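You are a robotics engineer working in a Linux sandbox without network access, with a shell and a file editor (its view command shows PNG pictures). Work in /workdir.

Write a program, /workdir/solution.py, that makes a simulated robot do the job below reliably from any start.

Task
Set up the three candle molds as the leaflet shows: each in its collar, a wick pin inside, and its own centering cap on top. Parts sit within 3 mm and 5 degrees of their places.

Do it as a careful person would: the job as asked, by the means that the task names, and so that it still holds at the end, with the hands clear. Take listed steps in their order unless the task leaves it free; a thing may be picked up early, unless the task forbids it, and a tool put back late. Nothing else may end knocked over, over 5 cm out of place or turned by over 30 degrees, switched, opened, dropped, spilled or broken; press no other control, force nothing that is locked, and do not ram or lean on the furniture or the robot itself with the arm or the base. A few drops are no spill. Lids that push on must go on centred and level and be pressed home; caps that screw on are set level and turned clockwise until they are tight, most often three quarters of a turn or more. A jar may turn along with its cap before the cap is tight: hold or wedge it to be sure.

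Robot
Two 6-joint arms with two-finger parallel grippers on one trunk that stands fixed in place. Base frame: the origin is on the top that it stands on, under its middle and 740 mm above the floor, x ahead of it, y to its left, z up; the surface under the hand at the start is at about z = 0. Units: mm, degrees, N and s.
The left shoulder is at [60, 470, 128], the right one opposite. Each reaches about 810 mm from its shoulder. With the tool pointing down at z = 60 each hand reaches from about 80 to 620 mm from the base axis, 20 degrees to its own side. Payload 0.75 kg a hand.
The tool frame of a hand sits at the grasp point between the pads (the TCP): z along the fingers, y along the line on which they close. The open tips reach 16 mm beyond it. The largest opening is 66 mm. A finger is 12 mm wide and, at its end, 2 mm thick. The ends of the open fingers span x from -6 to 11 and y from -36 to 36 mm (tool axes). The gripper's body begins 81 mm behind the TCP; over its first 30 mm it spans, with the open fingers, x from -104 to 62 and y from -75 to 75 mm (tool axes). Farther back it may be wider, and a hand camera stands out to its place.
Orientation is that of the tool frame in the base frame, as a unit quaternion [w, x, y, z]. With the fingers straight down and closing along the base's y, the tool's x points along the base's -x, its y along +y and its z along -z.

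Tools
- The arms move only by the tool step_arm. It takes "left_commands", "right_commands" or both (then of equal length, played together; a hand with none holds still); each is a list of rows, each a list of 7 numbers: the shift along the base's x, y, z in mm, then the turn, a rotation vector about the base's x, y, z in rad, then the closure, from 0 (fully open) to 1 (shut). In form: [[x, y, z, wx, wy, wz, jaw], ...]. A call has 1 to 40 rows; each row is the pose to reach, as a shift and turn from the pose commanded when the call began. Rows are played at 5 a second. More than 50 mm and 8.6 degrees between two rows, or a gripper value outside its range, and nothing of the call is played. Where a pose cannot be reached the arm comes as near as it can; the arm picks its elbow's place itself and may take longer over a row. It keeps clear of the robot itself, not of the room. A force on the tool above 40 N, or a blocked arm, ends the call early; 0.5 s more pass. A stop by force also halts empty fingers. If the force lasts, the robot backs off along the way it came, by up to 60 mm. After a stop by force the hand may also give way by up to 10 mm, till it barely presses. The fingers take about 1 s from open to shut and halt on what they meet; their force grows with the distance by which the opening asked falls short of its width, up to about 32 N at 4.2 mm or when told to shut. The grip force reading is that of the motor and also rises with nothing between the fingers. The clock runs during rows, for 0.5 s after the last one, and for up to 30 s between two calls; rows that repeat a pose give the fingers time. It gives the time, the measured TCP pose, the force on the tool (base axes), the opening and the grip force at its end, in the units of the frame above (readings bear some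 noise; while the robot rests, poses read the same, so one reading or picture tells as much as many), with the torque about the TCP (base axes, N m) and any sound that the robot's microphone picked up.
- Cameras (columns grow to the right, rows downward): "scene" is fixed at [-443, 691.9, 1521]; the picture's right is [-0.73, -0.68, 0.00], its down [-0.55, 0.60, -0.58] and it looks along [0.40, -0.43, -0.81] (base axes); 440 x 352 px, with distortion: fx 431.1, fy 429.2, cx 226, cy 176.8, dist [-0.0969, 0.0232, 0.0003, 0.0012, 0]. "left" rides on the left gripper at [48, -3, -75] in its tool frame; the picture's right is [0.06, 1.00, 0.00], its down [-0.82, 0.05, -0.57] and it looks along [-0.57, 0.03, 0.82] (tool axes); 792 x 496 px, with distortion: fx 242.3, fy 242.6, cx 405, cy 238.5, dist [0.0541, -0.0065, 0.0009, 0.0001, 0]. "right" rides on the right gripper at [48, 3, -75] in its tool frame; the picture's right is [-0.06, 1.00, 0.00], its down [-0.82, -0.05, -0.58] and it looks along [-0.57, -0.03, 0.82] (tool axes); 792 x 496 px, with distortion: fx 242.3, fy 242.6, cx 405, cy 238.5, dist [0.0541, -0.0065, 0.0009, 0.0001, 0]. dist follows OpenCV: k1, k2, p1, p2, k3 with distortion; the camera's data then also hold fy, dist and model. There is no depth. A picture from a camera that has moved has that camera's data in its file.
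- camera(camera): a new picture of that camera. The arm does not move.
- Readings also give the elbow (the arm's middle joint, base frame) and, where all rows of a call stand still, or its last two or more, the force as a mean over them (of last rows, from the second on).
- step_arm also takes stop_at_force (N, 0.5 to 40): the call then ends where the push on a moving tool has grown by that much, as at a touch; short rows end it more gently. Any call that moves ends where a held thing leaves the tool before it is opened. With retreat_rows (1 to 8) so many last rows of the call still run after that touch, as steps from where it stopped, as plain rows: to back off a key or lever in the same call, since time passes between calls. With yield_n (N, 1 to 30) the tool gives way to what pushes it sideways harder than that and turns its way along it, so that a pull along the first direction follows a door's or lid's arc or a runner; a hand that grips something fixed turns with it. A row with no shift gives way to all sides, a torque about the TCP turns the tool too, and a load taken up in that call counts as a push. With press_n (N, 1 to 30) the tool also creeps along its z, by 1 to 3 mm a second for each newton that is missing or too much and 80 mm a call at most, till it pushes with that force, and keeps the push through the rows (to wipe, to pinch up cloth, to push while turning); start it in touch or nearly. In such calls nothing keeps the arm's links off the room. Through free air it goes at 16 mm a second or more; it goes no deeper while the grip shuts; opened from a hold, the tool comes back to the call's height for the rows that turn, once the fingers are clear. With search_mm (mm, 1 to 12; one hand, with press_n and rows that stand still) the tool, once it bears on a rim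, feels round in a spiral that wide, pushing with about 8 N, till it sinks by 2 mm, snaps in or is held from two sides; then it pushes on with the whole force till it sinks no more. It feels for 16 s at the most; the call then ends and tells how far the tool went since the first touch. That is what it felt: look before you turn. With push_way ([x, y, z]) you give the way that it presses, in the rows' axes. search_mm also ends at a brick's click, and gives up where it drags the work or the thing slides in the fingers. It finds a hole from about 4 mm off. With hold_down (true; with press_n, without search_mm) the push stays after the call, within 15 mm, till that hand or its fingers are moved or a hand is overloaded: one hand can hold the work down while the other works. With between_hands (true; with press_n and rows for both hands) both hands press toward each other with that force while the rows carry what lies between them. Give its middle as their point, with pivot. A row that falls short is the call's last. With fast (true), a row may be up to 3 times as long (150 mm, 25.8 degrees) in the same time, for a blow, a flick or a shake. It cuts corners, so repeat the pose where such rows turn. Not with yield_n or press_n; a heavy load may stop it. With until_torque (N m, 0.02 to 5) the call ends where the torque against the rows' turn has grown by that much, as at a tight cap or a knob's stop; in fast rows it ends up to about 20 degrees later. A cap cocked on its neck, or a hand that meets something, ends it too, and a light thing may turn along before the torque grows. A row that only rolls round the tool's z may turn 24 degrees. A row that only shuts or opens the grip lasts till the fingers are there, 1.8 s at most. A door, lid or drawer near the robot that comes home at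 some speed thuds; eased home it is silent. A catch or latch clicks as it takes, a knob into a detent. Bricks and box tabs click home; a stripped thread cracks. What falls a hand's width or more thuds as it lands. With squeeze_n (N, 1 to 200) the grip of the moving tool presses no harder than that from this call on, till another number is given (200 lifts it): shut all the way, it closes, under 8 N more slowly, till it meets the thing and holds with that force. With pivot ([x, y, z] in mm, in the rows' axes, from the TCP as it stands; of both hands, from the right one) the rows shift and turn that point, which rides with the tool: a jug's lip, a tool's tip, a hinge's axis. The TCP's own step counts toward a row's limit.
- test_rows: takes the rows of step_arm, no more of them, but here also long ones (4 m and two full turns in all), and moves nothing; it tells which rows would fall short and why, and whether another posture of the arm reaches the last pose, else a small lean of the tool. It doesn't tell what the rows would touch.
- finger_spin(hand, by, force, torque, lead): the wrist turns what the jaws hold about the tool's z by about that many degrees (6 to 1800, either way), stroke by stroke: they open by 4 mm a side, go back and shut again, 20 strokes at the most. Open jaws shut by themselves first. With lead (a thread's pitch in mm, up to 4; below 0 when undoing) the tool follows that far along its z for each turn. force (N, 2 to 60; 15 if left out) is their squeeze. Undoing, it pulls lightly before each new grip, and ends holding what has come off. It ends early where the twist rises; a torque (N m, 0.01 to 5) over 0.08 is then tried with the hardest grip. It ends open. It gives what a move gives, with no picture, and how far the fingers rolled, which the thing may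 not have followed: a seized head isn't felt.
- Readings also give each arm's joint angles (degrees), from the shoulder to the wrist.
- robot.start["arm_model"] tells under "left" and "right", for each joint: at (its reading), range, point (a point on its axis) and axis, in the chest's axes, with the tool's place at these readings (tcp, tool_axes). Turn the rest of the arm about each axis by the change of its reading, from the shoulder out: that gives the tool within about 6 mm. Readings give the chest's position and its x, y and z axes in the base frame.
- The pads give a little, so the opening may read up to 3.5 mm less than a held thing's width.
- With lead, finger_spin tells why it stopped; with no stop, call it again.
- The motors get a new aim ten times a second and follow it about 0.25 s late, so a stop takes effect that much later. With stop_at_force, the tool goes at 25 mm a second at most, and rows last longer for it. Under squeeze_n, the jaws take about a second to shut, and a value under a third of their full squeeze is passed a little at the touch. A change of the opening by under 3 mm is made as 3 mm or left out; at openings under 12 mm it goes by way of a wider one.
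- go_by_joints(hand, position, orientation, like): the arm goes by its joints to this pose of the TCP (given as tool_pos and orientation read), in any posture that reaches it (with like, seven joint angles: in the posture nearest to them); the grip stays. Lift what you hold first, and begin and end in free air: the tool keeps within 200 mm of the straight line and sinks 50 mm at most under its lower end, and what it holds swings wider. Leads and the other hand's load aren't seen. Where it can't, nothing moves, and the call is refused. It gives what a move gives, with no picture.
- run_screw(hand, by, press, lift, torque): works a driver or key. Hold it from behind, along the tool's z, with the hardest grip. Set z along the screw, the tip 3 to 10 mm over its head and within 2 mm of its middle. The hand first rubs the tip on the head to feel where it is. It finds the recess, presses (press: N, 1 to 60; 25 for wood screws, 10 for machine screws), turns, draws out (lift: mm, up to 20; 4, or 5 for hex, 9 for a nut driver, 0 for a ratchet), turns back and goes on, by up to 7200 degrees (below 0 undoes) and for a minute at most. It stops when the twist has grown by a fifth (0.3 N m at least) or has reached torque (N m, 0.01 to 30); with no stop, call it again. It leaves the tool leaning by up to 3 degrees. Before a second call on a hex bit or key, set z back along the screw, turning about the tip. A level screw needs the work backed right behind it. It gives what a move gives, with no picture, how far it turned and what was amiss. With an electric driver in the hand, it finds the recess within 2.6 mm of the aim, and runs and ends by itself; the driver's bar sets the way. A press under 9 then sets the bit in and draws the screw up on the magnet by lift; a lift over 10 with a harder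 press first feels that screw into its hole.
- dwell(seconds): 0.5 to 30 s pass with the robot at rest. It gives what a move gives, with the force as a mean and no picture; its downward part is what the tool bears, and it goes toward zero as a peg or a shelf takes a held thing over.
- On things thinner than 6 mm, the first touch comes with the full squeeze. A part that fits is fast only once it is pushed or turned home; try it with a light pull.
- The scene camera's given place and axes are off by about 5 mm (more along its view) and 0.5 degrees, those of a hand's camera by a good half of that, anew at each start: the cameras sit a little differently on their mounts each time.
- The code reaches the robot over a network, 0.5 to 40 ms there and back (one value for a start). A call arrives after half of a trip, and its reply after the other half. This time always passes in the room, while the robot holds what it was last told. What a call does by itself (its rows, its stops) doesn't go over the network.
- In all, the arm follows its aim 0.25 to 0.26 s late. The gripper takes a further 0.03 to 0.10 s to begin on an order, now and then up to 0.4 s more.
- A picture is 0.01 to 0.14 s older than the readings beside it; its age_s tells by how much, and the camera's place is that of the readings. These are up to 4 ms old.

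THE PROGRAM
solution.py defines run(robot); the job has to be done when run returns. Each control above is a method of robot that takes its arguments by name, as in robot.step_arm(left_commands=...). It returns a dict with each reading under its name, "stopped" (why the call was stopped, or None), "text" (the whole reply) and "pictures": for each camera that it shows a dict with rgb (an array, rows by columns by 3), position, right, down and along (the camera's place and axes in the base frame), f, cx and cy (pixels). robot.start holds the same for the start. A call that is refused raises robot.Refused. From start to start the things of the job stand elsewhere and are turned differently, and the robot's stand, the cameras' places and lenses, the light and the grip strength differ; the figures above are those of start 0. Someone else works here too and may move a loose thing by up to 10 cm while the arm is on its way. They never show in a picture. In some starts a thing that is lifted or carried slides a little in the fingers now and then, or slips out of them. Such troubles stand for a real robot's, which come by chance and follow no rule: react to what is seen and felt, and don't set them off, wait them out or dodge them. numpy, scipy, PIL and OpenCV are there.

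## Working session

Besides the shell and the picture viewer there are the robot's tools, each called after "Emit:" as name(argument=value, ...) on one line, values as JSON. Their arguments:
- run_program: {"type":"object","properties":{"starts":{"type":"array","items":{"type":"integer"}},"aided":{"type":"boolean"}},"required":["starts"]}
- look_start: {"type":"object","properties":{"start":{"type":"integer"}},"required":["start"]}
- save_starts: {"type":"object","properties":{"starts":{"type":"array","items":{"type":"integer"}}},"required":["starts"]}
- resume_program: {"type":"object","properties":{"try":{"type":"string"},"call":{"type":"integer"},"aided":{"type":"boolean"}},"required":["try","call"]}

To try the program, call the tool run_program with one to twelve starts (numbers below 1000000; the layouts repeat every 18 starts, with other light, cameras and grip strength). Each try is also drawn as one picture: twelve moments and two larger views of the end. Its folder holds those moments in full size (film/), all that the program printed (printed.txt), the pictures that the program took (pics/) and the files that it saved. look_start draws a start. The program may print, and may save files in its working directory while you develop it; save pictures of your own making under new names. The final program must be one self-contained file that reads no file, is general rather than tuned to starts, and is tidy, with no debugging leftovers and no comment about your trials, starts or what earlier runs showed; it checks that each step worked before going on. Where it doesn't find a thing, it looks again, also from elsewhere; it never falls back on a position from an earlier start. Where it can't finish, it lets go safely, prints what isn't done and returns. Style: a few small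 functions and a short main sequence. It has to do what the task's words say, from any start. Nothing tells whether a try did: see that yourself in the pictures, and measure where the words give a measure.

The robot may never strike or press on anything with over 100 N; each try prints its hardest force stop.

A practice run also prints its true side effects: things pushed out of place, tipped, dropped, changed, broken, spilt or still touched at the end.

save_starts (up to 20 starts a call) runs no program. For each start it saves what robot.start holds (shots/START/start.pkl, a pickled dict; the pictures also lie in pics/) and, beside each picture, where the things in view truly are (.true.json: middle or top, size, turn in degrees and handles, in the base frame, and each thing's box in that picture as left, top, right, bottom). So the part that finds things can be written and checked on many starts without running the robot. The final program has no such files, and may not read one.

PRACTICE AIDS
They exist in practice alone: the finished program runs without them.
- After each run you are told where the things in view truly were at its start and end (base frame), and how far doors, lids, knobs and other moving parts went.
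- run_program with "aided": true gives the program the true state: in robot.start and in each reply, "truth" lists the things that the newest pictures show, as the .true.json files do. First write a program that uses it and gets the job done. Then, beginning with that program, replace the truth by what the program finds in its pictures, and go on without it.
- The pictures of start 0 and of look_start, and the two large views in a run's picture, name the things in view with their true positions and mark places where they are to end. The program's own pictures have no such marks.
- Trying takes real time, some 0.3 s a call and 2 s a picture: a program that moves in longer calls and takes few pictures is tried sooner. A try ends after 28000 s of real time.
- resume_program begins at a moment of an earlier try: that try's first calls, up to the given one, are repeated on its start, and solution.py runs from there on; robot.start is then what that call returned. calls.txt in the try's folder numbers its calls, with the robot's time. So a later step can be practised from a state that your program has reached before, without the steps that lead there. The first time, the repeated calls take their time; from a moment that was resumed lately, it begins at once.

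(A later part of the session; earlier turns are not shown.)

```bash
cd /workdir; cat src/a_base.py src/b_vision.py
```

```text
"""Set up three candle molds: molds into their collars, wick pins into the molds, caps on top.

Parts are found by colour, then measured by fitting their edges in the hand cameras' pictures.
Each fit also corrects the arm's joint readings, which steer the last millimetres.
Lengths are in mm and angles in degrees. Poses are 4 x 4 matrices.
"""
from dataclasses import dataclass
from itertools import product

import cv2
import numpy as np
from numpy.linalg import inv, norm
from scipy.ndimage import binary_opening, gaussian_filter1d, maximum_filter1d
from scipy.optimize import least_squares
from scipy.spatial.transform import Rotation


class Trouble(Exception):
    """A step did not work."""


# ---------------------------------------------------------------- poses

def pose(place=(0, 0, 0), turn=(0, 0, 0)):
    """The pose at a place, turned by a rotation vector."""
    matrix = np.eye(4)
    matrix[:3, :3] = cv2.Rodrigues(np.radians(np.array(turn, float)))[0]
    matrix[:3, 3] = place
    return matrix


def from_axes(place, axes):
    matrix = pose(place)
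    matrix[:3, :3] = Rotation.from_matrix(np.transpose(axes)).as_matrix()
    return matrix


def spin(yaw):
    return pose(turn=(0, 0, yaw))


def rise(height):
    return pose((0, 0, height))


def nudge(step):
    return pose(step[:3], step[3:])


def as_step(matrix):
    return np.r_[matrix[:3, 3], Rotation.from_matrix(matrix[:3, :3]).as_rotvec(degrees=True)]


def gap(start, end):
    """Shift and turn from one pose to another, in base axes."""
    return np.r_[end[:3, 3] - start[:3, 3], as_step(end @ inv(start))[3:]]


def strides(start, end, shift, turn):
    """How many steps of at most this shift and turn lead from one pose to another."""
    step = gap(start, end)
    return max(norm(step[:3]) / shift, norm(step[3:]) / turn)


def shifted(start, step):
    """The pose that a shift and turn, in base axes, leads to."""
    return pose(start[:3, 3] + step[:3], step[3:]) @ pose(-start[:3, 3]) @ start


def apply(matrix, points):
    return np.asarray(points, float) @ matrix[:3, :3].T + matrix[:3, 3]


def heading(matrix):
    return np.degrees(np.arctan2(matrix[1, 0], matrix[0, 0]))


def lean(matrix):
    """The angle between a pose's z axis and the vertical."""
    return np.degrees(np.arccos(np.clip(matrix[2, 2], -1, 1)))


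def first(option):
    return option[0]


def wrap(angle, period=360):
    return (angle + period / 2) % period - period / 2


# ---------------------------------------------------------------- the parts

SIDES = {"round": 24, "square": 4, "hexagon": 6}
PERIOD = {"round": 7.5, "square": 90, "hexagon": 60}
COLLAR_X = {"round": -100, "square": 0, "hexagon": 100}
WIDTH = {"mold": 46, "pin": 38, "cap": 55}
HEIGHT = {"plate": 21, "mold": 66, "pin": 101, "cap": 16}
FACE_Z = {"plate": 12, "mold": 66, "pin": 1, "cap": 16}
PLATE_SIZE = np.array([149.3, 49.4, 10])
ROD = 3.6
FINGER_EDGES = np.array([[[4.3, 0, 16.5], [-1.7, 0, 16.6]],
                         [[-1.7, 0, 16.6], [-25.7, 6.65, -49]],
                         [[8, 2.2, 16.6], [16.5, 19.8, -25.1]]])
FINGER_HULL = np.array([[8, 0, 16.6], [8, 2.5, 16.6], [-1.7, 0, 16.6], [16.5, 19.8, -25.1],
                        [24, 8, -48], [24, 70, -48], [-10, 70, -66], [-34, 8.5, -72]])


@dataclass(eq=False)
class Thing:
    """A part, with its origin in the middle of its underside."""
    kind: str
    shape: str = "round"
    pose: np.ndarray = None
    seat: str = None

    def __str__(self):
        return f"{self.shape} {self.kind}" if self.kind in ("mold", "cap") else self.kind


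def ring(shape, width, z, x=0):
    """The corners of a level outline that measures `width` across its flats."""
    count = SIDES[shape]
    angles = (np.arange(count) + 0.5 * (shape == "square")) * 2 * np.pi / count
    radius = width / 2 / np.cos(np.pi / count * (0.8 if shape == "round" else 1))
    return np.c_[x + radius * np.cos(angles), radius * np.sin(angles), np.full(count, z)]


def plate_corners(z, margin=0):
    corners = np.array([[1, 1], [-1, 1], [-1, -1], [1, -1]]) * (PLATE_SIZE[:2] + margin)
    return np.c_[corners, np.full(4, z)]


def loop(corners):
    return np.stack([corners, np.roll(corners, -1, 0)], 1)


def facing(corners, eye):
    """Which walls of an upright prism face the eye."""
    side = np.roll(corners, -1, 0) - corners
    return side[:, 1] * (eye[0] - corners[:, 0]) > side[:, 0] * (eye[1] - corners[:, 1])


def prism(shape, width, low, high, eye, x=0):
    """The outer edges of an upright prism that the eye sees."""
    bottom, top = ring(shape, width, low, x), ring(shape, width, high, x)
    front = facing(bottom, eye)
    upright = front ^ np.roll(front, 1) if shape == "round" else front | np.roll(front, 1)
    return [loop(top)[front | (eye[2] > high)], loop(bottom)[front | (eye[2] < low)],
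            np.stack([bottom, top], 1)[upright]]


def far_side(corners, eye):
    return loop(corners)[~facing(corners, eye)]


def plate_edges(_, eye):
    foot = plate_corners(0)
    edges = [far_side(plate_corners(PLATE_SIZE[2]), eye), loop(foot)[facing(foot, eye)]]
    for shape, x in COLLAR_X.items():
        edges += prism(shape, 58.2, 10, 21, eye, x)
        edges += [loop(ring(shape, 50.8, 21, x)), far_side(ring(shape, 47.1, 10, x), eye)]
    return edges


def mold_edges(mold, eye):
    rim, foot, walls = prism(mold.shape, 45.7, 16 if mold.seat else 0, 66, eye)
    return [rim, walls] + [foot] * (not mold.seat) + [loop(ring(mold.shape, 40.7, 66))] * int(eye[2] > 66)


def pin_edges(pin, eye):
    across = np.array([-eye[1], eye[0], 0]) / max(norm(eye[:2]), 1e-6)
    profile = [(ROD / 2, 65 if pin.seat else 6), (ROD / 2, 97), (0.5, 101)]
    flanks = [np.array([side * r * across + (0, 0, z) for r, z in profile]) for side in (-1, 1)]
    near, far = (ring("round", 38.8, z) for z in ((0, 2) if eye[2] > 1 else (2, 0)))
    return [far_side(far, eye), loop(near)[facing(near, eye)]] * (not pin.seat) + [loop(flank)[:2] for flank in flanks]


def cap_edges(cap, eye):
    shape, spoke = cap.shape, np.array([[[9, y, 16], [18, y, 16]] for y in (-1.5, 1.5)])
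    angles = range(30, 360, 60) if shape == "hexagon" else range(0, 360, 90)
    return prism(shape, 54.8, 0, 16, eye) + [apply(spin(angle), spoke) for angle in angles] + [
        loop(ring(shape, 39, 16)), far_side(ring(shape, 39, 7), eye),
        loop(ring("round", 15, 16)), loop(ring("round", 4.7, 16)[::3])]


def both_fingers(points, opening):
    return [(points + (0, opening / 2, 0)) * (1, side, 1) for side in (-1, 1)]


EDGES = {"plate": plate_edges, "mold": mold_edges, "pin": pin_edges, "cap": cap_edges,
         "fingers": lambda fingers, eye: both_fingers(FINGER_EDGES, fingers.shape)}


def edge_points(thing, eye, spacing):
    """Points along the edges of a thing that the eye sees, and the edges' directions."""
    edges = np.concatenate(EDGES[thing.kind](thing, eye))
    spans = edges[:, 1] - edges[:, 0]
    lengths = norm(spans, axis=1)
    counts = np.maximum(np.rint(lengths / (spacing * np.where(lengths > 95, 2, 1))), 1).astype(int)
    owner = np.repeat(np.arange(len(edges)), counts)
    shares = (np.arange(len(owner)) - (np.cumsum(counts) - counts)[owner] + 0.5) / counts[owner]
    return edges[owner, 0] + shares[:, None] * spans[owner], (spans / lengths[:, None])[owner]


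def hulls(thing, place=None):
    """Convex point sets, in the base frame, that enclose what shows of a thing."""
    if thing.kind == "plate":
        sets = [np.r_[plate_corners(0), plate_corners(21)]]
    elif thing.kind == "pin":
        sets = [np.r_[ring("round", width, 0), ring("round", width, z)]
                for width, z in ((38, 2), (ROD, 101))[bool(thing.seat):]]
    else:
        sets = [np.concatenate([ring(thing.shape, WIDTH[thing.kind], z) for z in (0, HEIGHT[thing.kind])])]
    return [apply(thing.pose if place is None else place, points) for points in sets]


def top(thing):
    return np.concatenate(hulls(thing))[:, 2].max()


# ---------------------------------------------------------------- seeing

def sample(image, pixels):
    pixels = np.clip(pixels, -1e4, 1e4).astype(np.float32)
    return cv2.remap(image, pixels[..., 0], pixels[..., 1], cv2.INTER_LINEAR)


def ramp(value, low, high):
    return np.clip((value - low) / (high - low), 0, 1)


class View:
    """One picture of a hand camera, its colours taken relative to the table's."""

    def __init__(self, hand, shot):
        self.hand, self.shot = hand, shot
        self.joints, self.opening = hand.joints, hand.opening
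        rgb = cv2.GaussianBlur(shot["rgb"].astype(np.float32), (0, 0), 0.8) + 4
        red, green, blue = np.moveaxis(rgb, 2, 0)
        yellow = (blue < 0.75 * green) & (abs(np.log(red / green) - 0.12) < 0.2) & (green > 70)
        table = np.median(rgb[yellow], axis=0) if yellow.sum() > 500 else np.array([190, 170, 100])
        self.tints = np.log(rgb / table).astype(np.float16)
        rgb *= 170 / table[1]
        self.slopes = [cv2.Sobel(rgb, -1, *axis).astype(np.int16) for axis in ((1, 0), (0, 1))]

    @property
    def pose(self):
        return self.hand.true_pose(self.joints) @ self.hand.eye

    def project(self, points):
        """The pixels of points that are given in the camera's frame."""
        shot = self.shot
        k1, k2, p1, p2 = shot["dist"][:4]
        depth = np.maximum(points[..., 2], 1e-2)
        x, y = points[..., 0] / depth, points[..., 1] / depth
        square = np.minimum(x * x + y * y, 5)
        gain = 1 + k1 * square + k2 * square ** 2 + 2 * p1 * np.clip(y, -3, 3) + 2 * p2 * np.clip(x, -3, 3)
        return np.stack([shot["f"] * (x * gain + p2 * square) + shot["cx"],
                         shot["fy"] * (y * gain + p1 * square) + shot["cy"]], -1)

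    def at(self, image, points):
        """An image's values at a grid of points that are given in the base frame."""
        return sample(image, self.project(apply(inv(self.pose), points)))

    def clear(self, things=(), fingers=True):
        """A mask of the pixels that neither the fingers nor these things cover."""
        sets = [apply(inv(self.pose), points) for thing in things for points in hulls(thing)]
        if fingers:
            sets += [apply(inv(self.hand.eye), points) for points in both_fingers(FINGER_HULL, self.opening)]
        mask = np.ones(self.tints.shape[:2], np.float32)
        for points in sets:
            if points[:, 2].min() > 1:
                pixels = np.clip(self.project(points), -9000, 9000).astype(np.int32)
                cv2.fillConvexPoly(mask, cv2.convexHull(pixels), 0)
        return cv2.erode(mask, np.ones((7, 7)), borderValue=0)

    def colour(self, thing=None):
        """Per pixel: 1 for the thing's colour, -1 for the table's, else 0."""
        red, green, blue = np.moveaxis(self.tints.astype(np.float32), 2, 0)
        warm, cool = red - green, blue - green
        table = ramp(np.hypot(warm, cool), 0.33, 0.2) * ramp(green, -1.3, -0.9)
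        if thing is None:
            return -table
        if thing.shape != "round":
            return (ramp(warm, 0.25, 0.45) if thing.shape == "square" else ramp(warm, -0.28, -0.45)) - table
        light = ramp(green, -0.45, -0.15) if thing.kind == "cap" else ramp(green, -1.8, -1.4)
        return ramp(cool, 0.2, 0.35) * ramp(abs(warm + 0.1), 0.32, 0.2) * light - table


def stencil(thing, yaw, cell):
    """Weights on a level grid: positive on the thing's top face and negative beside it."""
    if thing.kind == "plate":
        layers = [(plate_corners(0, 24), -1), (plate_corners(0, 4), 0), (plate_corners(0), 1)]
    else:
        width = WIDTH[thing.kind]
        rings = [(width + 16, -1), (width + 3, 0), (width, 1)] + [(39, 0)] * (thing.kind == "cap")
        layers = [(ring(thing.shape, size, 0), weight) for size, weight in rings]
    half = int(norm(layers[0][0], axis=1).max() / cell) + 1
    grid = np.zeros((2 * half + 1, 2 * half + 1))
    for corners, weight in layers:
        cells = apply(spin(yaw), corners)[:, :2] / cell + half
        cv2.fillConvexPoly(grid, np.rint(cells * 16).astype(np.int32), weight, shift=4)
    return 0.6 * (grid > 0) / (grid > 0).sum() - 0.4 * (grid < 0) / (grid < 0).sum()


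def candidates(views, thing, middle, span, count):
    """The places on the table, near `middle`, whose colours look most like the standing thing."""
    cell, period = (4, 180) if thing.kind == "plate" else (2, PERIOD[thing.shape])
    xs, ys = (np.arange(centre - half, centre + half, cell) for centre, half in zip(middle, span))
    plane = np.stack(np.broadcast_arrays(xs, ys[:, None], FACE_Z[thing.kind]), -1)
    weights = [view.at(view.clear(), plane) / norm(plane - view.pose[:3, 3], axis=2) ** 4 for view in views]
    colours = sum(weight * view.at(view.colour(thing), plane) for view, weight in zip(views, weights))
    colours = (colours / (sum(weights) + 1e-13)).astype(np.float32)
    yaws = np.arange(0, period, 5 if thing.kind == "plate" else 7.5)
    scores = np.array([cv2.filter2D(colours, -1, stencil(thing, yaw, cell), borderType=cv2.BORDER_CONSTANT)
                       for yaw in yaws])
    best, found = scores.max(0), []
    while len(found) < count and best.max() > 0.42:
        row, column = np.unravel_index(best.argmax(), best.shape)
        place = pose((xs[column], ys[row], 0), (0, 0, yaws[scores[:, row, column].argmax()]))
        found.append((float(best[row, column]), place))
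        cv2.circle(best, (int(column), int(row)), 18, 0, -1)
    return found


class Outline:
    """A thing's edges in one picture. A `frame` is level at the guess, in the middle of the
    thing's top face, and is given in the camera's frame."""

    def __init__(self, view, thing, guess, mask):
        self.view, self.thing, self.mask = view, thing, mask
        face = pose(apply(guess, (0, 0, FACE_Z.get(thing.kind, 0))))
        self.guess, self.local = inv(view.pose) @ face, inv(face) @ guess
        self.spacing = 3 if thing.kind == "plate" else 0.8 if thing.kind == "pin" and thing.seat else 1.5

    def trace(self, frame, spacing):
        """The unhidden edge pixels, their normals and their motion along these per step."""
        points, directions = edge_points(self.thing, inv(frame @ self.local)[:3, 3], spacing)
        points, ahead = apply(self.local, [points, points + 0.1 * directions])
        pixels = self.view.project(apply(frame, points))
        along = self.view.project(apply(frame, ahead)) - pixels
        normals = along[:, ::-1] * (-1, 1) / (norm(along, axis=1, keepdims=True) + 1e-9)
        moved = self.view.project(np.array([apply(frame @ nudge(step), points) for step in np.eye(6) / 100]))
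        motion = 100 * ((moved - pixels) * normals).sum(2).T
        seen = (sample(self.mask, pixels[None])[0] > 0.9) & (norm(along, axis=1) > 0.015)
        return pixels[seen], normals[seen], motion[seen]

    def strength(self, pixels, normals, offsets):
        """How strong an edge of the right direction is at these offsets from each pixel."""
        spots = pixels[:, None] + offsets[:, None] * normals[:, None]
        dx, dy = (sample(slope, spots) / 8 for slope in self.view.slopes)
        nx, ny = normals[:, 0, None, None], normals[:, 1, None, None]
        across, along = norm(dx * nx + dy * ny, axis=2), norm(dy * nx - dx * ny, axis=2)
        return np.maximum(across - along, 0) * sample(self.mask, spots)

    def search(self, frame, doubt, rng):
        """A cross-entropy search, within the doubt, for the frame that lies on the most edges."""
        pixels, normals, motion = self.trace(frame, 1.5 * self.spacing)
        if len(pixels) < 20:
            return frame
        reach = int(np.clip(3 * np.percentile(norm(motion * doubt, axis=1), 90), 6, 60))
        edges = self.strength(pixels, normals, np.arange(-reach, reach + 0.1, 0.5))
        edges = edges / (edges + 8)
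        mean, spread = np.zeros(6), np.diag(doubt ** 2)
        for _ in range(11):
            blur = np.median(np.sqrt((motion @ spread * motion).sum(1)))
            soft = gaussian_filter1d(edges, max(blur / 2, 0.5), axis=1, mode="constant")
            soft[:, [0, -1]] = 0
            steps = rng.multivariate_normal(mean, spread, 800)
            columns = np.clip(2 * (steps @ motion.T + reach) + 0.5, 0, 4 * reach).astype(int)
            scores = soft[np.arange(len(soft)), columns].sum(1) - ((steps / doubt) ** 2).sum(1)
            elite = steps[np.argsort(-scores)[:40]]
            mean, spread = elite.mean(0), 0.7 * np.cov(elite.T) + 0.3 * spread
        return frame @ nudge(mean)

    def polish(self, frame, doubt):
        """Robust least squares on the nearest edges; also gives the share of edges that fit."""
        prior = np.diag(2 / doubt ** 2)
        for reach in (2.5, 2, 1.5, 1.5):
            pixels, normals, motion = self.trace(frame, self.spacing)
            if len(pixels) < 30:
                return frame, 0
            offsets = np.arange(-reach, reach + 0.1, 0.125)
            edges = self.strength(pixels, normals, offsets)
            peaks = edges.max(1)
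            errors = (edges == peaks[:, None]) @ offsets / (edges == peaks[:, None]).sum(1)
            trust = (abs(errors) < reach) * peaks ** 2 / (peaks ** 2 + 16)
            drift, step = as_step(inv(self.guess) @ frame), np.zeros(6)
            for _ in range(4):
                weights = trust / (1 + ((errors - motion @ step) / 0.6) ** 2)
                step = np.linalg.solve(motion.T * weights @ motion + prior,
                                       motion.T * weights @ errors - prior @ drift)
            frame = frame @ nudge(step)
        return frame, weights.sum() / max(len(weights), 90)


def fit(view, thing, guess, doubt, mask, tries=2):
    """The quality of the best fit of a thing's edges near a guess, and its pose in the base frame.

    `doubt` tells how far the guess may be off: sideways, in height, in lean and in yaw.
    """
    doubt, rng = np.array(doubt, float)[[0, 0, 1, 2, 2, 3]], np.random.default_rng(0)
    outline, results = Outline(view, thing, guess, mask), []
    for _ in range(tries):
        frame = outline.search(outline.guess, doubt, rng)
        frame = outline.search(frame, np.minimum(doubt, (1, 1, 2, 1, 1, 1.5)), rng)
        frame, quality = outline.polish(frame, doubt)
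        results.append((quality, view.pose @ frame @ outline.local))
    return max(results, key=first)


def identify(views, thing, middle, span, known):
    """The pose in which the pictures show a thing, apart from the known ones; None if they don't."""
    masks, options = [view.clear() for view in views], [(0.2, None)]
    for score, guess in candidates(views, thing, middle, span, 6):
        if any(norm(gap(other.pose, guess)[:2]) < 25 for other in known if other.kind != "plate"):
            continue
        corners = np.concatenate(hulls(thing, guess))[None]
        worth = [view.at(mask, corners).mean() ** 2 / norm(gap(view.pose, guess)[:3])
                 for view, mask in zip(views, masks)]
        doubt = (2.5, 1, 0.5, 25 if str(thing) == "round cap" else 4)
        fits = [fit(views[index], thing, guess, doubt, masks[index]) for index in np.argsort(worth)[-3:]]
        quality, place = max(fits, key=first)
        options.append((score * quality, place))
    return max(options, key=first)[1]


def scenery(views):
    """Points on the leaflet, which leans back, and on whatever else is large and not table."""
    cell = 12
    plane = np.moveaxis(np.mgrid[-396:700:cell, -840:841:cell, 0:1], 0, -1)[:, :, 0].astype(float)
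    table = np.max([view.at(-view.colour() * view.clear(), plane) for view in views], 0) > 0.6
    blocked, ahead = binary_opening(~table, np.ones((10, 10))), plane[..., 0] > 0
    depth = np.where(ahead, np.cumsum(blocked & ahead, 0), np.cumsum((blocked & ~ahead)[::-1], 0)[::-1])
    plane[..., 2] = np.minimum(1.5 * cell * maximum_filter1d(depth, 9, axis=1), 280)
    return plane[blocked]
```

```bash
cd /workdir; cat src/c_arm.py src/d_plan.py
```

```text
# ---------------------------------------------------------------- the arms

DOWN = pose(turn=(0, 180, 0))
OPEN = 66
REACH = 596
FRICTION = np.array([0.17, 1.0, 0.45, 0.2, 0.25, 0.25])
SAG = np.array([0, 0.9, -0.2, 0, 0, 0])
SLACK = np.array([0.12, 0.22, 0.3, 0.1, 0.1, 0.3])
SHAKE = (1, -1, 1, -1, 0.6, -0.6, 0.3, -0.3, 0)


def camera_pose(shot):
    return from_axes(shot["position"], [shot["right"], shot["down"], shot["along"]])


class Hand:
    """One arm, its gripper and its camera.

    `joints` are the six angles as read, `aim` as commanded, and `offsets` what has to be added to
    the reading for the true angles. A joint's command has to be ahead of it by `bias`, and by
    `band` more in the `way` it turns, to overcome its friction. `grip` is the tool's pose in the
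    frame of the `load`.
    """

    def __init__(self, robot, name):
        self.robot, self.name, self.side = robot, name, 1 if name == "left" else -1
        model, start = robot.start["arm_model"][name], robot.start
        marks = np.array([model["point"][1], model["point"][3], model["point"][5], model["tcp"]])
        self.shoulder = marks[0] + start["chest position"]
        self.upper, self.fore, self.tool = norm(np.diff(marks, axis=0), axis=1)
        tool = from_axes(start[name + "_tool_pos"], model["tool_axes"])
        self.mount = self.eye = inv(tool) @ camera_pose(start["pictures"][name])
        self.joints = self.aim = self.inverse(tool)
        self.opening, self.jaw, self.push = start[name + "_width"], 0.0, 0.0
        self.offsets, self.bias, self.way, self.band = np.zeros(6), SAG, np.zeros(6), FRICTION
        self.load = self.grip = None
        self.failures = []

    def forward(self, joints):
        azimuth, lift, bend = joints[:3]
        wrist = pose()
        wrist[:3, :3] = Rotation.from_euler("XYX", joints[3:], degrees=True).as_matrix()
        return (pose(self.shoulder, (0, 0, azimuth)) @ pose(turn=(0, -lift, 0))
                @ pose((self.upper, 0, 0), (0, bend, 0)) @ pose((self.fore, 0, 0)) @ wrist
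                @ pose((self.tool, 0, 0), (0, 90, 0)))

    def stretch(self, tool):
        """From the shoulder to the wrist."""
        return tool[:3, 3] - self.tool * tool[:3, 2] - self.shoulder

    def inverse(self, tool):
        x, y, z = reach = self.stretch(tool)
        cosine = (reach @ reach - self.upper ** 2 - self.fore ** 2) / (2 * self.upper * self.fore)
        bend = np.arccos(np.clip(cosine, -1, 0.999))
        lift = np.arctan2(z, np.hypot(x, y)) + np.arctan2(self.fore * np.sin(bend),
                                                         self.upper + self.fore * np.cos(bend))
        azimuth, lift, bend = np.degrees([np.arctan2(y, x), lift, bend])
        wrist = inv(spin(azimuth) @ pose(turn=(0, bend - lift, 0))) @ tool @ pose(turn=(0, -90, 0))
        return np.r_[azimuth, lift, bend, Rotation.from_matrix(wrist[:3, :3]).as_euler("XYX", degrees=True)]

    def true_pose(self, joints):
        return self.forward(joints + self.offsets)

    @property
    def pose(self):
        return self.true_pose(self.joints)

    def drawn_in(self, tool):
        """The tool pose, moved toward the shoulder as far as the arm's reach demands."""
        x, y, z = self.stretch(tool)
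        share = min(1, np.sqrt(max(REACH ** 2 - z * z, 1)) / np.hypot(x, y))
        return pose(((share - 1) * x, (share - 1) * y, 0)) @ tool

    def note(self, tool):
        """Take in a reading of the tool's pose."""
        self.joints = self.inverse(tool)
        if self.load:
            self.load.pose = self.pose @ inv(self.grip)

    def look(self):
        shot = self.robot.camera(camera=self.name)["pictures"][self.name]
        self.note(camera_pose(shot) @ inv(self.mount))
        return View(self, shot)

    def call(self, control, aim, **arguments):
        """Run a control that leaves the arm commanded to `aim`."""
        try:
            reply = control(**arguments)
        except self.robot.Refused as refusal:
            raise Trouble(f"the {self.name} arm refused: {refusal}") from None
        w, x, y, z = reply[self.name + "_orientation"]
        self.note(pose(reply[self.name + "_tool_pos"], Rotation.from_quat((x, y, z, w)).as_rotvec(degrees=True)))
        self.opening, self.push = reply[self.name + "_width"], reply[self.name + "_wrist_force"][2]
        self.aim = self.joints if reply["stopped"] else aim
        if "left the tool" in (reply["stopped"] or ""):
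            self.load = None
        if reply["stopped"]:
            raise Trouble(f"the {self.name} arm stopped: {reply['stopped']}")
        if "out of reach" in reply["text"]:
            raise Trouble(f"the {self.name} arm could not get there")

    def wake(self):
        """Command a pose outright, since rows are only steps from the last command."""
        tool = self.drawn_in(rise(20) @ pose(self.pose[:3, 3]) @ DOWN)
        self.call(self.robot.go_by_joints, self.inverse(tool), hand=self.name,
                  position=tool[:3, 3].tolist(), orientation=[0, 0, 1, 0])

    def play(self, aims):
        """Command these joint angles, one set per row; a step too long for a row gets several."""
        queue = []
        for last, aim in zip([self.aim, *aims], aims):
            count = 1 + int(strides(self.forward(last), self.forward(aim), 45, 8))
            queue += list(np.linspace(last, aim, count + 1)[1:])
        for index in range(0, len(queue), 40):
            part = queue[index:index + 40]
            steps = [gap(self.forward(self.aim), self.forward(aim)) for aim in part]
            rows = [[*step[:3].tolist(), *np.radians(step[3:]).tolist(), self.jaw] for step in steps]
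            self.call(self.robot.step_arm, part[-1], **{self.name + "_commands": rows})

    def follow(self, path):
        """Go through these true tool poses, each joint's command ahead by its friction."""
        aims, reached, aim, way = [], self.joints, self.aim, self.way
        for tool in path:
            goal = self.inverse(tool) - self.offsets
            moving = abs(goal - reached) > np.where((goal - reached) * way > 0, 0.02, SLACK)
            way = np.where(moving, np.sign(goal - reached), way)
            aim = np.where(moving, goal + self.bias + way * self.band, aim)
            reached = np.where(moving, goal, reached)
            aims.append(aim)
        before = self.joints
        self.play(aims)
        error = np.clip(reached - self.joints, -1.5, 1.5) * (reached != before)
        turned_back = (way != self.way) & (abs(reached - before).max() < 12)
        band = np.clip(self.band + way * error * turned_back / 3, FRICTION / 2, FRICTION * 1.8)
        self.bias, self.band, self.way = self.bias + error - way * (band - self.band), band, way

    def move(self, *goals, pace=8):
        """Ease along straight lines through these tool poses, at up to `pace` mm per row."""
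        starts = [self.pose, *goals[:-1]]
        marks = np.cumsum([0] + [strides(*leg, pace, min(6, pace / 2.5)) + 1e-6 for leg in zip(starts, goals)])
        shares = np.linspace(0, 1, int(1.3 * marks[-1]) + 2)[1:]
        places = np.interp(shares ** 2 * (3 - 2 * shares) * marks[-1], marks, range(len(marks)))
        legs = np.minimum(places.astype(int), len(goals) - 1)
        self.follow([shifted(starts[leg], (place - leg) * gap(starts[leg], goals[leg]))
                     for leg, place in zip(legs, places)])

    def settle(self, goal):
        """Go straight to a tool pose, and correct while the readings are well off it."""
        for _ in range(3):
            self.move(goal)
            if strides(self.pose, goal, 2.2, 0.8) < 1:
                break

    def swung(self, joints, height):
        """The joint angles after a turn of the shoulder alone that lifts the tool by a height."""
        radius = norm((self.true_pose(joints)[:3, 3] - self.shoulder)[:2])
        return joints + np.degrees(height / radius) * np.eye(6)[1]

    def trim(self, target, tolerance):
        """Shake the wrist past its stiction until a dip would bring the load right onto a point."""
        def miss(joints):
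            height = target[2] - (self.true_pose(joints) @ inv(self.grip))[2, 3]
            return (self.true_pose(self.swung(joints, height)) @ inv(self.grip))[:2, 3] - target[:2]

        rest = self.joints + self.bias
        for _ in range(9):
            now = miss(self.joints)
            if norm(now) < tolerance:
                break
            slopes = [miss(self.joints + step) - now for step in np.eye(6)[3:5]]
            change = np.linalg.solve(np.transpose(slopes), -now)
            wrong = np.r_[0, 0, 0, abs(change) * norm(slopes, axis=1) > 0.6 * tolerance, 0]
            goal = self.joints + wrong * np.r_[0, 0, 0, change, 0]
            rest = np.where(wrong, goal + self.bias, rest)
            self.play([rest + swing * wrong for swing in SHAKE])
            self.bias, self.way = self.bias + 0.4 * wrong * (goal - self.joints), np.zeros(6)

    def dip(self, height, force=5):
        """Lower the tool to a height by the shoulder alone, which keeps it on its line.

        It ends early where the tool meets something, and gives how far it stays above the height.
        """
        free, aim = 3, self.aim.copy()
        aim[1] = min(aim[1], self.joints[1] + self.bias[1] - 0.7 * self.band[1])
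        for _ in range(16):
            before = self.pose[2, 3]
            step = np.clip(before - height, 1.5, 3)
            if before - height < 0.8:
                break
            aim = self.swung(aim, -step)
            self.play([aim])
            if before - self.pose[2, 3] > 0.75 * step:
                free, self.way[1] = min(self.push, free + 1), -1
                self.bias = np.r_[self.bias[0], aim[1] - self.joints[1] + self.band[1], self.bias[2:]]
            elif self.push > free + force:
                break
        return self.pose[2, 3] - height

    def set_jaws(self, opening):
        """Open or shut the jaws, with the arm at ease."""
        rest, self.way = self.joints + self.bias, np.zeros(6)
        if self.load:
            self.play([rest])
        self.jaw = 1 - opening / OPEN
        self.play([rest] * 8)


# ---------------------------------------------------------------- planning

PAD = np.array([2.7, 0, 16])
GRIP_Z = {"mold": 48, "pin": 78, "cap": 5}
MIDDLE_Z = {"mold": 42, "pin": 45, "cap": 8}
GRIPPER = np.array([[[-5, -42, 0], [10, 42, 16]], [[-17, -54, -25], [18, 54, 0]],
                    [[-32, -68, -60], [26, 68, -25]], [[-36, -76, -200], [36, 76, -60]],
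                    [[30, -22, -115], [64, 22, -62]], [[-104, -32, -200], [-30, 32, -81]]])


def turns(thing):
    """The turns that leave a part's outline the same."""
    return [spin(yaw) for yaw in np.arange(0, 360, max(PERIOD[thing.shape], 15))]


def topple(thing):
    """0 for a part that stands, 1 for one on its side, and 2 for one that is upside down."""
    return int(round(lean(thing.pose) / 90))


def styles(thing):
    """The ways to hold a part: tool poses in its frame, each with a cost for its tilt.

    A toppled part is held aslant, so that the hand can turn it up by a right angle.
    """
    if topple(thing):
        height, middle = MIDDLE_Z[thing.kind], 90 * topple(thing) - 45
        tilts = [(abs(change) / 10, side * (middle + change)) for side in (1, -1) for change in (0, -10, 10, 35)]
    else:
        height, tilts = GRIP_Z[thing.kind], [(0, 0), (0.6, 10), (2.4, 20), (2, -10), (4, -20)]
    return [(cost, rise(height) @ pose(turn=(0, -tilt, 0)) @ DOWN @ pose(-PAD)) for cost, tilt in tilts]


def posts(hands):
    """Points on the mast and on the arms' bases."""
    sizes = [((0, 0, 0), 95, 90), ((0, 0, 0), 55, 500)]
    sizes += [(hand.shoulder * (1, 1, 0), *size) for hand in hands for size in ((185, 15), (130, 150))]
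    return np.concatenate([ring("round", width, z) + place for place, width, z in sizes])


def outline_from_above(thing):
    return apply(thing.pose, edge_points(thing, apply(inv(thing.pose), (0, 0, 1e5)), 8)[0])


def lowest(frame, boxes):
    """The height of the boxes' lowest corner."""
    return frame[2, 3] + (boxes * frame[2, :3]).min(1).sum(1).min()


def headroom(frame, boxes, points, margin):
    """How far the boxes have to rise to pass over all the points by a margin."""
    near = points[norm(points[:, :2] - frame[:2, 3], axis=1) < 250]
    local, up = apply(inv(frame), near)[:, None], frame[2, :3] + 1e-7
    ends = (local - boxes[:, 0] + margin) / up, (local - boxes[:, 1] - margin) / up
    enter, leave = np.minimum(*ends).max(2), np.maximum(*ends).min(2)
    return leave[enter < leave].max(initial=-np.inf)


def strain(hand, tool, lift):
    """The cost of the posture for working at a tool pose and rising from it; infinite if there's none."""
    far = max(norm(hand.stretch(rise(height) @ tool)) for height in (0, lift))
    if far > REACH or lowest(tool, GRIPPER) < 1:
        return np.inf
    _, _, bend, twist, pitch, roll = hand.inverse(tool)
    if bend > 158 or abs(twist) > 75 or not 15 < pitch < 122 or abs(roll) > 155:
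        return np.inf
    if headroom(tool, GRIPPER[3:4], ring("round", 204, 300) + hand.shoulder, 0) > 0:
        return np.inf
    failures = sum(strides(tool, failed, 30, 8) < 1 for failed in hand.failures)
    return max(far - 560, 0) / 12 + (roll / 100) ** 2 + abs(twist) / 40 + 5 * failures


def best_turn(hand, thing, place, grip, lift, points):
    """The cheapest of the equal ways to hold a thing at a place: its cost and the turn.

    Above the table, the camera had best look across the plate rather than along it.
    """
    tools, best = [(place @ turn @ grip, turn) for turn in turns(thing)], (np.inf, None)
    options = [(strain(hand, tool, lift) + 1.5 * (place[2, 3] > 8) * (tool[:3, 0] @ place[:3, 0]) ** 2, tool, turn)
               for tool, turn in tools]
    for cost, tool, turn in sorted(options, key=first):
        if cost < best[0]:
            cost += sum(price for margin, price in ((0, np.inf), (6, 6), (13, 2), (22, 1))
                        if headroom(tool, GRIPPER, points, margin) > 0)
            best = min(best, (cost, turn), key=first)
    return best


def raised(hand, tool, points):
    """The tool pose, lifted till the gripper and its load pass over everything."""
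    bodies = [(np.eye(4), GRIPPER)]
    if hand.load:
        half = 0.58 * WIDTH[hand.load.kind] + 4
        bodies.append((inv(hand.grip), np.array([[[-half, -half, 0], [half, half, HEIGHT[hand.load.kind]]]])))
    for _ in range(3):
        tool = hand.drawn_in(tool)
        need = max(max(headroom(tool @ frame, boxes, points, 14) + 9, 17 - lowest(tool @ frame, boxes))
                   for frame, boxes in bodies)
        if need < 1:
            break
        tool = rise(min(need, 330 - tool[2, 3])) @ tool
    return hand.drawn_in(tool)


def route(hand, goal, points):
    """Tool poses that lead to the goal. A load stays as low as it can, if need be by a detour."""
    start, end, options = hand.joints + hand.offsets, hand.inverse(goal), []
    shares = np.linspace(0, 1, 5 + int(max(strides(hand.pose, goal, 16, 8), abs(end - start).max() / 8)))
    aside = np.cross(gap(hand.pose, goal)[:3], (0, 0, 1))
    floors = np.maximum(np.interp(shares, (0, 1), (hand.pose[2, 3], goal[2, 3])), 140) * (not hand.load)
    floors[[0, -1]] = np.maximum(floors[[0, -1]], (hand.pose[2, 3], goal[2, 3]))
    for detour in (0, 0.15, -0.15, 0.3, -0.3, 0.5, -0.5):
        line = [pose(detour * np.sin(np.pi * share) * aside) @ hand.forward(start + share * (end - start))
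                for share in shares]
        line = [raised(hand, rise(floor - tool[2, 3]) @ tool, points) for tool, floor in zip(line, floors)]
        heights = maximum_filter1d([tool[2, 3] for tool in line], 3)
        line = [hand.drawn_in(rise(height - tool[2, 3]) @ tool) for tool, height in zip(line, heights)]
        cramped = min(norm(hand.stretch(tool)) for tool in line) < 110 or heights.max() > 325
        options.append(((heights - floors).mean() * (1 + abs(detour)) + 30 * abs(detour) + 1000 * cramped, line))
        if options[0][0] < 5:
            break
    return [*min(options, key=first)[1], goal]


def station(hand, place, tilt=0, yaw=0):
    """The tool pose at a place, pointing down and facing away from the shoulder."""
    x, y, _ = place - hand.shoulder
    return hand.drawn_in(pose(place, (0, 0, np.degrees(np.arctan2(y, x)) + yaw)) @ pose(turn=(0, -tilt, 0)) @ DOWN)


def lookout(hand, azimuth, radius):
    """A tool pose from which the camera overlooks the table."""
    return station(hand, hand.shoulder * (1, 1, 0) + apply(spin(azimuth * hand.side), (radius, 0, 280)), -14)
```

```bash
cd /workdir; cat src/e_job.py
```

```text
# ---------------------------------------------------------------- the bench

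SEAT_Z = {"mold": 10, "pin": 4, "cap": 59}
LIFT = {"mold": 11, "pin": 62, "cap": 46}
RIM = {"mold": 11, "pin": 62, "cap": 7}
LOOKOUTS = ((8, 250), (-15, 380), (-40, 250), (-40, 380), (-65, 380), (-90, 250))
OFFSET_SPREAD = np.array([2, 0.6, 0.7, 3, 1.3, 2.3])


class Bench:
    """The two hands and what is known of the things on the table."""

    def __init__(self, robot):
        self.hands = [Hand(robot, name) for name in ("left", "right")]
        self.plate = Thing("plate")
        self.parts = [Thing(kind, "round" if kind == "pin" else shape) for kind in SEAT_Z for shape in SIDES]
        self.fixed = posts(self.hands)

    def known(self, *but):
        return [thing for thing in (self.plate, *self.parts) if thing.pose is not None and thing not in but]

    def obstacles(self, *but):
        return np.concatenate([self.fixed, *map(outline_from_above, self.known(*but))])

    def stack(self, shape):
        """The parts that are already in place at a collar."""
        return [part for part in self.parts if part.seat == shape]

    def base(self, kind, shape):
        """What a part is set into or onto."""
        return self.plate if kind == "mold" else self.stack(shape)[0]

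    def seat(self, kind, shape):
        return self.base(kind, shape).pose @ pose((COLLAR_X[shape] * (kind == "mold"), 0, SEAT_Z[kind]))


def travel(bench, hand, goal):
    hand.move(*route(hand, goal, bench.obstacles(hand.load)), pace=14 if hand.load else 28)


def park(bench, hand):
    if strides(hand.pose, lookout(hand, *LOOKOUTS[0]), 40, 20) > 1:
        travel(bench, hand, lookout(hand, *LOOKOUTS[0]))


def take_turn(bench, hand):
    """Get the other hand out of this one's way."""
    park(bench, bench.hands[hand is bench.hands[0]])


def look_from(bench, hand, goal):
    travel(bench, hand, goal)
    return hand.look()


def unhidden(bench, view, thing):
    """A mask of the pixels where nothing taller hides a thing."""
    return view.clear([other for other in bench.known(thing) if top(other) > top(thing) + 1])


def measure(bench, view, thing, doubt):
    """Correct a thing's pose from a picture."""
    for scale, least in ((1, 0.35), (2.5, 0.35)):
        quality, seen = fit(view, thing, thing.pose, scale * np.array(doubt), unhidden(bench, view, thing), 3)
        if quality > least:
            thing.pose = seen
            return
    raise Trouble(f"the {thing} is not where it should be")


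def measure_load(view):
    """Correct the grip from a picture; the load may have slid or swung between the fingers."""
    hand, part, mask = view.hand, view.hand.load, view.clear()
    best = fit(view, part, part.pose, (2, 2, 2, 2), mask, 3)
    if best[0] < 0.42:
        for x, z, swing in product((-14, -7, 0, 7, 14), (-8, 0, 8), (-20, -10, 0, 10, 20)):
            guess = hand.pose @ pose(PAD + (x, 0, z), (0, swing, 0)) @ pose(-PAD) @ inv(hand.grip)
            best = max(best, fit(view, part, guess, (3, 3, 4, 3), mask, 1), key=first)
    if best[0] < 0.3:
        raise Trouble(f"the {part} can't be made out between the fingers")
    part.pose = fit(view, part, best[1], (2, 2, 2, 2), mask)[1]
    hand.grip = inv(part.pose) @ hand.pose


def measure_seat(bench, view, kind, shape):
    """Correct the plate, and all that stands on it, from a picture, and give a seat's pose."""
    before = bench.plate.pose
    measure(bench, view, bench.plate, (2.5, 2, 0.6, 1))
    for part in bench.parts:
        if part.seat:
            part.pose = bench.plate.pose @ inv(before) @ part.pose
    if kind != "mold":
        mold = bench.base(kind, shape)
        guess = nearest_turn(mold, bench.seat("mold", shape))
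        mold.pose = fit(view, mold, guess, (0.5, 0.5, 0.15, 0.5), unhidden(bench, view, mold))[1]
    return bench.seat(kind, shape)


def nearest_turn(part, place):
    return min((place @ turn for turn in turns(part)), key=lambda turned: norm(gap(turned, part.pose)[3:]))


def confirm(bench, views, part, shape):
    """Whether most of the pictures show a part in its seat; if so, it is noted there."""
    votes = []
    for view in views:
        guess = nearest_turn(part, measure_seat(bench, view, part.kind, shape))
        doubt = (1.3, 1.5, 0.5, 1) if part.kind == "pin" else (1.5, 2, 1, 25 if part.shape == "round" else 2)
        quality, seen = fit(view, Thing(part.kind, part.shape, guess, shape), guess, doubt, view.clear(), 3)
        off = as_step(inv(guess) @ seen)
        print("CONFIRM", part, quality, off)
        if quality > (0.17 if part.kind == "pin" else 0.33) and max(norm(off[:2]), abs(off[2]), norm(off[3:5])) < 2.8:
            votes.append(guess)
    if len(votes) > len(views) / 2:
        part.pose, part.seat = votes[-1], shape
    return part.seat


# ---------------------------------------------------------------- the survey

def calibrate_camera(view):
    """Find how a camera sits on its mount from the fingers in its picture."""
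    hand, fingers = view.hand, Thing("fingers", view.opening)
    quality, tool = fit(view, fingers, hand.pose, (3, 3, 0.25, 0.25), view.clear(fingers=False), tries=5)
    if quality > 0.6:
        hand.eye = inv(tool) @ view.pose


def adjust(bench, sights):
    """Find the joint offsets and the plate's pose that best explain these fits of the plate."""
    seen = [(view, inv(view.pose) @ place) for view, place in sights]

    def errors(values):
        for hand, shares in zip(bench.hands, values[3:].reshape(2, 6)):
            hand.offsets = shares * OFFSET_SPREAD
        bench.plate.pose = pose((*values[:2], 0), (0, 0, values[2]))
        misses = [as_step(inv(bench.plate.pose) @ view.pose @ place) for view, place in seen]
        return np.r_[values[3:], np.ravel(np.array(misses) / (1.5, 1.5, 1.5, 0.6, 0.4, 0.3))]

    start = np.r_[sights[0][1][:2, 3], heading(sights[0][1]), np.zeros(12)]
    errors(least_squares(errors, start, loss="soft_l1", f_scale=2).x)


def calibrate_arms(bench, views):
    """Find the plate, and calibrate both arms on it."""
    plate, fits = bench.plate, []
    for view in views:
        for _, guess in candidates([view], plate, (220, 0), (350, 450), 1):
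            fits.append(max(((*fit(view, plate, guess @ spin(yaw), (6, 12, 3, 3), view.clear(), 3), view)
                             for yaw in (0, 180)), key=first))
    fits = sorted((found for found in fits if found[0] > 0.4), key=first, reverse=True)
    if fits:
        adjust(bench, [(view, place) for _, place, view in fits if strides(place, fits[0][1], 70, 12) < 1])
        fits = [(*fit(view, plate, plate.pose, (2, 2, 1, 1), view.clear(), 3), view) for view in views]
        adjust(bench, [(view, place) for quality, place, view in fits if quality > 0.75 * max(map(first, fits))
                       or quality > 0.45])


def overlook(bench, shift):
    """Pictures of the whole table by both hands; `shift` varies the points of view."""
    views = []
    for hand in bench.hands:
        take_turn(bench, hand)
        views += [look_from(bench, hand, lookout(hand, azimuth - shift, radius)) for azimuth, radius in LOOKOUTS]
    return views


def find_parts(bench, views, middle=(240, 0), span=(380, 720)):
    for part in bench.parts:
        if part.pose is None:
            part.pose = identify(views, part, middle, span, bench.known())


def survey(bench):
    for hand in bench.hands:
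        hand.wake()
        hand.move(hand.drawn_in(rise(270 - hand.pose[2, 3]) @ hand.pose), pace=25)
    for hand in bench.hands:
        calibrate_camera(look_from(bench, hand, lookout(hand, *LOOKOUTS[0])))
    views = []
    for shift in (0, 10, 18):
        if bench.plate.pose is None:
            views += overlook(bench, shift)
            calibrate_arms(bench, views)
    if bench.plate.pose is None:
        raise Trouble("the plate was not found")
    shoulders = np.array([hand.shoulder[:2] for hand in bench.hands])
    points = scenery(views)
    bench.fixed = np.r_[bench.fixed, points[norm(points[:, None, :2] - shoulders, axis=2).min(1) > 260]]
    for hand in bench.hands[::-1]:
        take_turn(bench, hand)
        for x, yaw in ((-60, -25), (60, 25)):
            views.append(look_from(bench, hand, station(hand, apply(bench.plate.pose, (x, 0, 175)), yaw=yaw)))
    calibrate_arms(bench, views)
    find_parts(bench, views)


def search(bench, part, near):
    """Look for a part: round the place where it was last seen, then all over the table."""
    if near is not None:
        hand = min(bench.hands, key=lambda hand: norm((near - hand.shoulder)[:2]))
        take_turn(bench, hand)
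        views = []
        for yaw in (0, 60, -60):
            views.append(look_from(bench, hand, station(hand, near * (1, 1, 0) + (0, 0, 210), yaw=yaw)))
            find_parts(bench, views, near, (220, 220))
            if part.pose is not None:
                return
    for shift in (10,):
        find_parts(bench, overlook(bench, shift))
        if part.pose is not None:
            return
    raise Trouble(f"the {part} was not found")


# ---------------------------------------------------------------- handling

def ease(bench, part, place, lift, points):
    """The cost of holding a part at a place, by hand and style."""
    return np.array([[best_turn(hand, part, place, grip, lift, points)[0] + cost / 2
                      for cost, grip in styles(part)] for hand in bench.hands])


def free_spots(bench, points):
    """Poses on the bare table, those first that both hands reach best."""
    spots = np.mgrid[60:500:20, -300:301:20, 0:1].reshape(3, -1).T
    spots = [spot for spot in spots if norm(points[:, :2] - spot[:2], axis=1).min() > 55]
    spots.sort(key=lambda spot: max(norm(spot - hand.shoulder) for hand in bench.hands))
    return [pose(spot) for spot in spots[:60:2]]


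def plan(bench, part, shape):
    """The cheapest way to a part's seat: its cost, the hand and style, and a spot to stop at, if needed."""
    points = bench.obstacles(part, *bench.stack(shape))
    landing = ease(bench, part, bench.seat(part.kind, shape), LIFT[part.kind] + 15, points)
    points = bench.obstacles(part)
    taking = ease(bench, part, part.pose, 35, points)
    options = [((taking + landing).min(), taking + landing, None)]
    if options[0][0] > 14:
        for spot in free_spots(bench, points):
            stop = ease(bench, part, spot, 35, points)
            way = norm(gap(part.pose, spot)[:3]) + norm(gap(spot, bench.seat(part.kind, shape))[:3])
            options.append(((taking + stop).min() + (stop + landing).min() + 8 + way / 200, taking + stop, spot))
    cost, costs, spot = min(options, key=first)
    hand, style = np.unravel_index(costs.argmin(), costs.shape)
    return cost, bench.hands[hand], styles(part)[style][1], spot


def backed(hand, tool, distance):
    return hand.drawn_in(tool @ rise(-distance))


def overhang(part, grip):
    """How far a held part reaches back from the fingertips."""
    return PAD[2] - np.concatenate(hulls(part, inv(grip)))[:, 2].min()


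def pick(bench, hand, part, style):
    """Take hold of a part, looking again till it is seen where the hand expects it."""
    above = overhang(part, style)
    turn = best_turn(hand, part, part.pose, style, 35, bench.obstacles(part))[1]
    hand.failures.append(part.pose @ turn @ style)
    take_turn(bench, hand)
    travel(bench, hand, backed(hand, part.pose @ turn @ style, above + 45))
    for look in range(4):
        expected = part.pose
        measure(bench, hand.look(), part, (3, 1.5, 0.8, 3))
        if look and strides(expected, part.pose, 3, 4) < 1:
            break
        hand.move(backed(hand, part.pose @ turn @ style, above + 12), pace=14)
    hand.settle(backed(hand, part.pose @ turn @ style, above + 6))
    hand.settle(part.pose @ turn @ style)
    hand.set_jaws(0)
    if abs(hand.opening - (ROD if part.kind == "pin" else WIDTH[part.kind])) > 5:
        raise Trouble(f"the fingers missed the {part}")
    hand.load, hand.grip = part, inv(part.pose) @ hand.pose
    hand.failures.pop()
    hand.move(hand.drawn_in(rise(15) @ hand.pose))
    measure_load(hand.look())


def approach(bench, hand, place, lift, points):
    """Carry the load to above a place, and give the turn in which it is to land there."""
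    turn = best_turn(hand, hand.load, place, hand.grip, lift, points)[1]
    if turn is None:
        raise Trouble(f"the {hand.load} can't be set down as it is held")
    travel(bench, hand, hand.drawn_in(rise(lift + 7) @ place @ turn @ hand.grip))
    return turn


def release(hand):
    part = hand.load
    hand.set_jaws(OPEN)
    hand.load = None
    hand.move(backed(hand, hand.pose, overhang(part, hand.grip) + 35), pace=12)


def set_down(bench, hand, spot):
    part = hand.load
    turn = approach(bench, hand, spot, 10, bench.obstacles(part))
    measure_load(hand.look())
    landing = spot @ turn @ hand.grip
    hand.settle(rise(4) @ landing)
    hand.dip(landing[2, 3] - 8)
    release(hand)
    measure(bench, hand.look(), part, (3, 3, 2, 3))


def lower_in(bench, hand, shape):
    """Line the load up over its seat and lower it in."""
    part, kind = hand.load, hand.load.kind
    turn = approach(bench, hand, bench.seat(kind, shape), LIFT[kind] + 15, bench.obstacles(part, *bench.stack(shape)))
    view = hand.look()
    measure_load(view)
    seat = measure_seat(bench, view, kind, shape)
    landing = seat @ turn @ hand.grip
    if kind == "cap":
        hand.settle(rise(LIFT[kind] + 4) @ landing)
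    hand.settle(hand.true_pose(hand.swung(hand.inverse(rise(RIM[kind]) @ landing) - hand.offsets, 7)))
    hand.trim(apply(seat, (0, 0, RIM[kind])), 0.6 if kind == "pin" else 1)
    if kind == "pin":
        if hand.dip(landing[2, 3] + RIM[kind] - 6) > 2.5:
            raise Trouble(f"the {part} did not go in")
        hand.move(rise(6) @ landing, pace=4)
    if hand.dip(landing[2, 3] - 4) - 4 > {"mold": 4, "pin": 8, "cap": 3}[kind]:
        raise Trouble(f"the {part} did not go all the way down")


def insert(bench, hand, shape):
    part = hand.load
    for tries_left in (3, 2, 1, 0):
        try:
            lower_in(bench, hand, shape)
            break
        except Trouble as trouble:
            print(trouble)
            if not (tries_left and hand.load):
                raise
    release(hand)
    if not confirm(bench, [hand.look()], part, shape):
        raise Trouble(f"the {part} does not sit right")


def recover(bench, hand, part, shape):
    """Get the hand empty and clear after some trouble, and find the part again."""
    if hand.load:
        points = bench.obstacles(part)
        spots = [spot for spot in free_spots(bench, points) if best_turn(hand, part, spot, hand.grip, 10, points)[0] < 20]
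        set_down(bench, hand, min(spots, key=lambda spot: norm(gap(spot, part.pose)[:3])))
        return
    hand.set_jaws(OPEN)
    hand.move(backed(hand, hand.pose, 50), pace=12)
    if norm(gap(part.pose, bench.seat(part.kind, shape))[:2]) < 60 and confirm(bench, [hand.look()], part, shape):
        return
    near, part.pose, part.seat = part.pose[:3, 3], None, None
    search(bench, part, near)


def install(bench, kind, shape):
    for _ in range(5):
        parts = [part for part in bench.parts if part.kind == kind and not part.seat and (kind == "pin" or part.shape == shape)]
        cost, hand, style, spot, part = min(((*plan(bench, part, shape), part) for part in parts), key=first)
        print("PLAN", part, shape, cost, hand.name, lean(style @ DOWN), None if spot is None else spot[:2, 3])
        try:
            pick(bench, hand, part, style)
            if spot is None:
                return insert(bench, hand, shape)
            set_down(bench, hand, spot)
        except Trouble as trouble:
            print(trouble)
            recover(bench, hand, part, shape)
            if part.seat:
                return
    raise Trouble("gave up")


def run(robot):
    bench = Bench(robot)
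    survey(bench)
    for kind in SEAT_Z:
        for shape in SIDES:
            install(bench, kind, shape)
    for hand in bench.hands:
        park(bench, hand)
```

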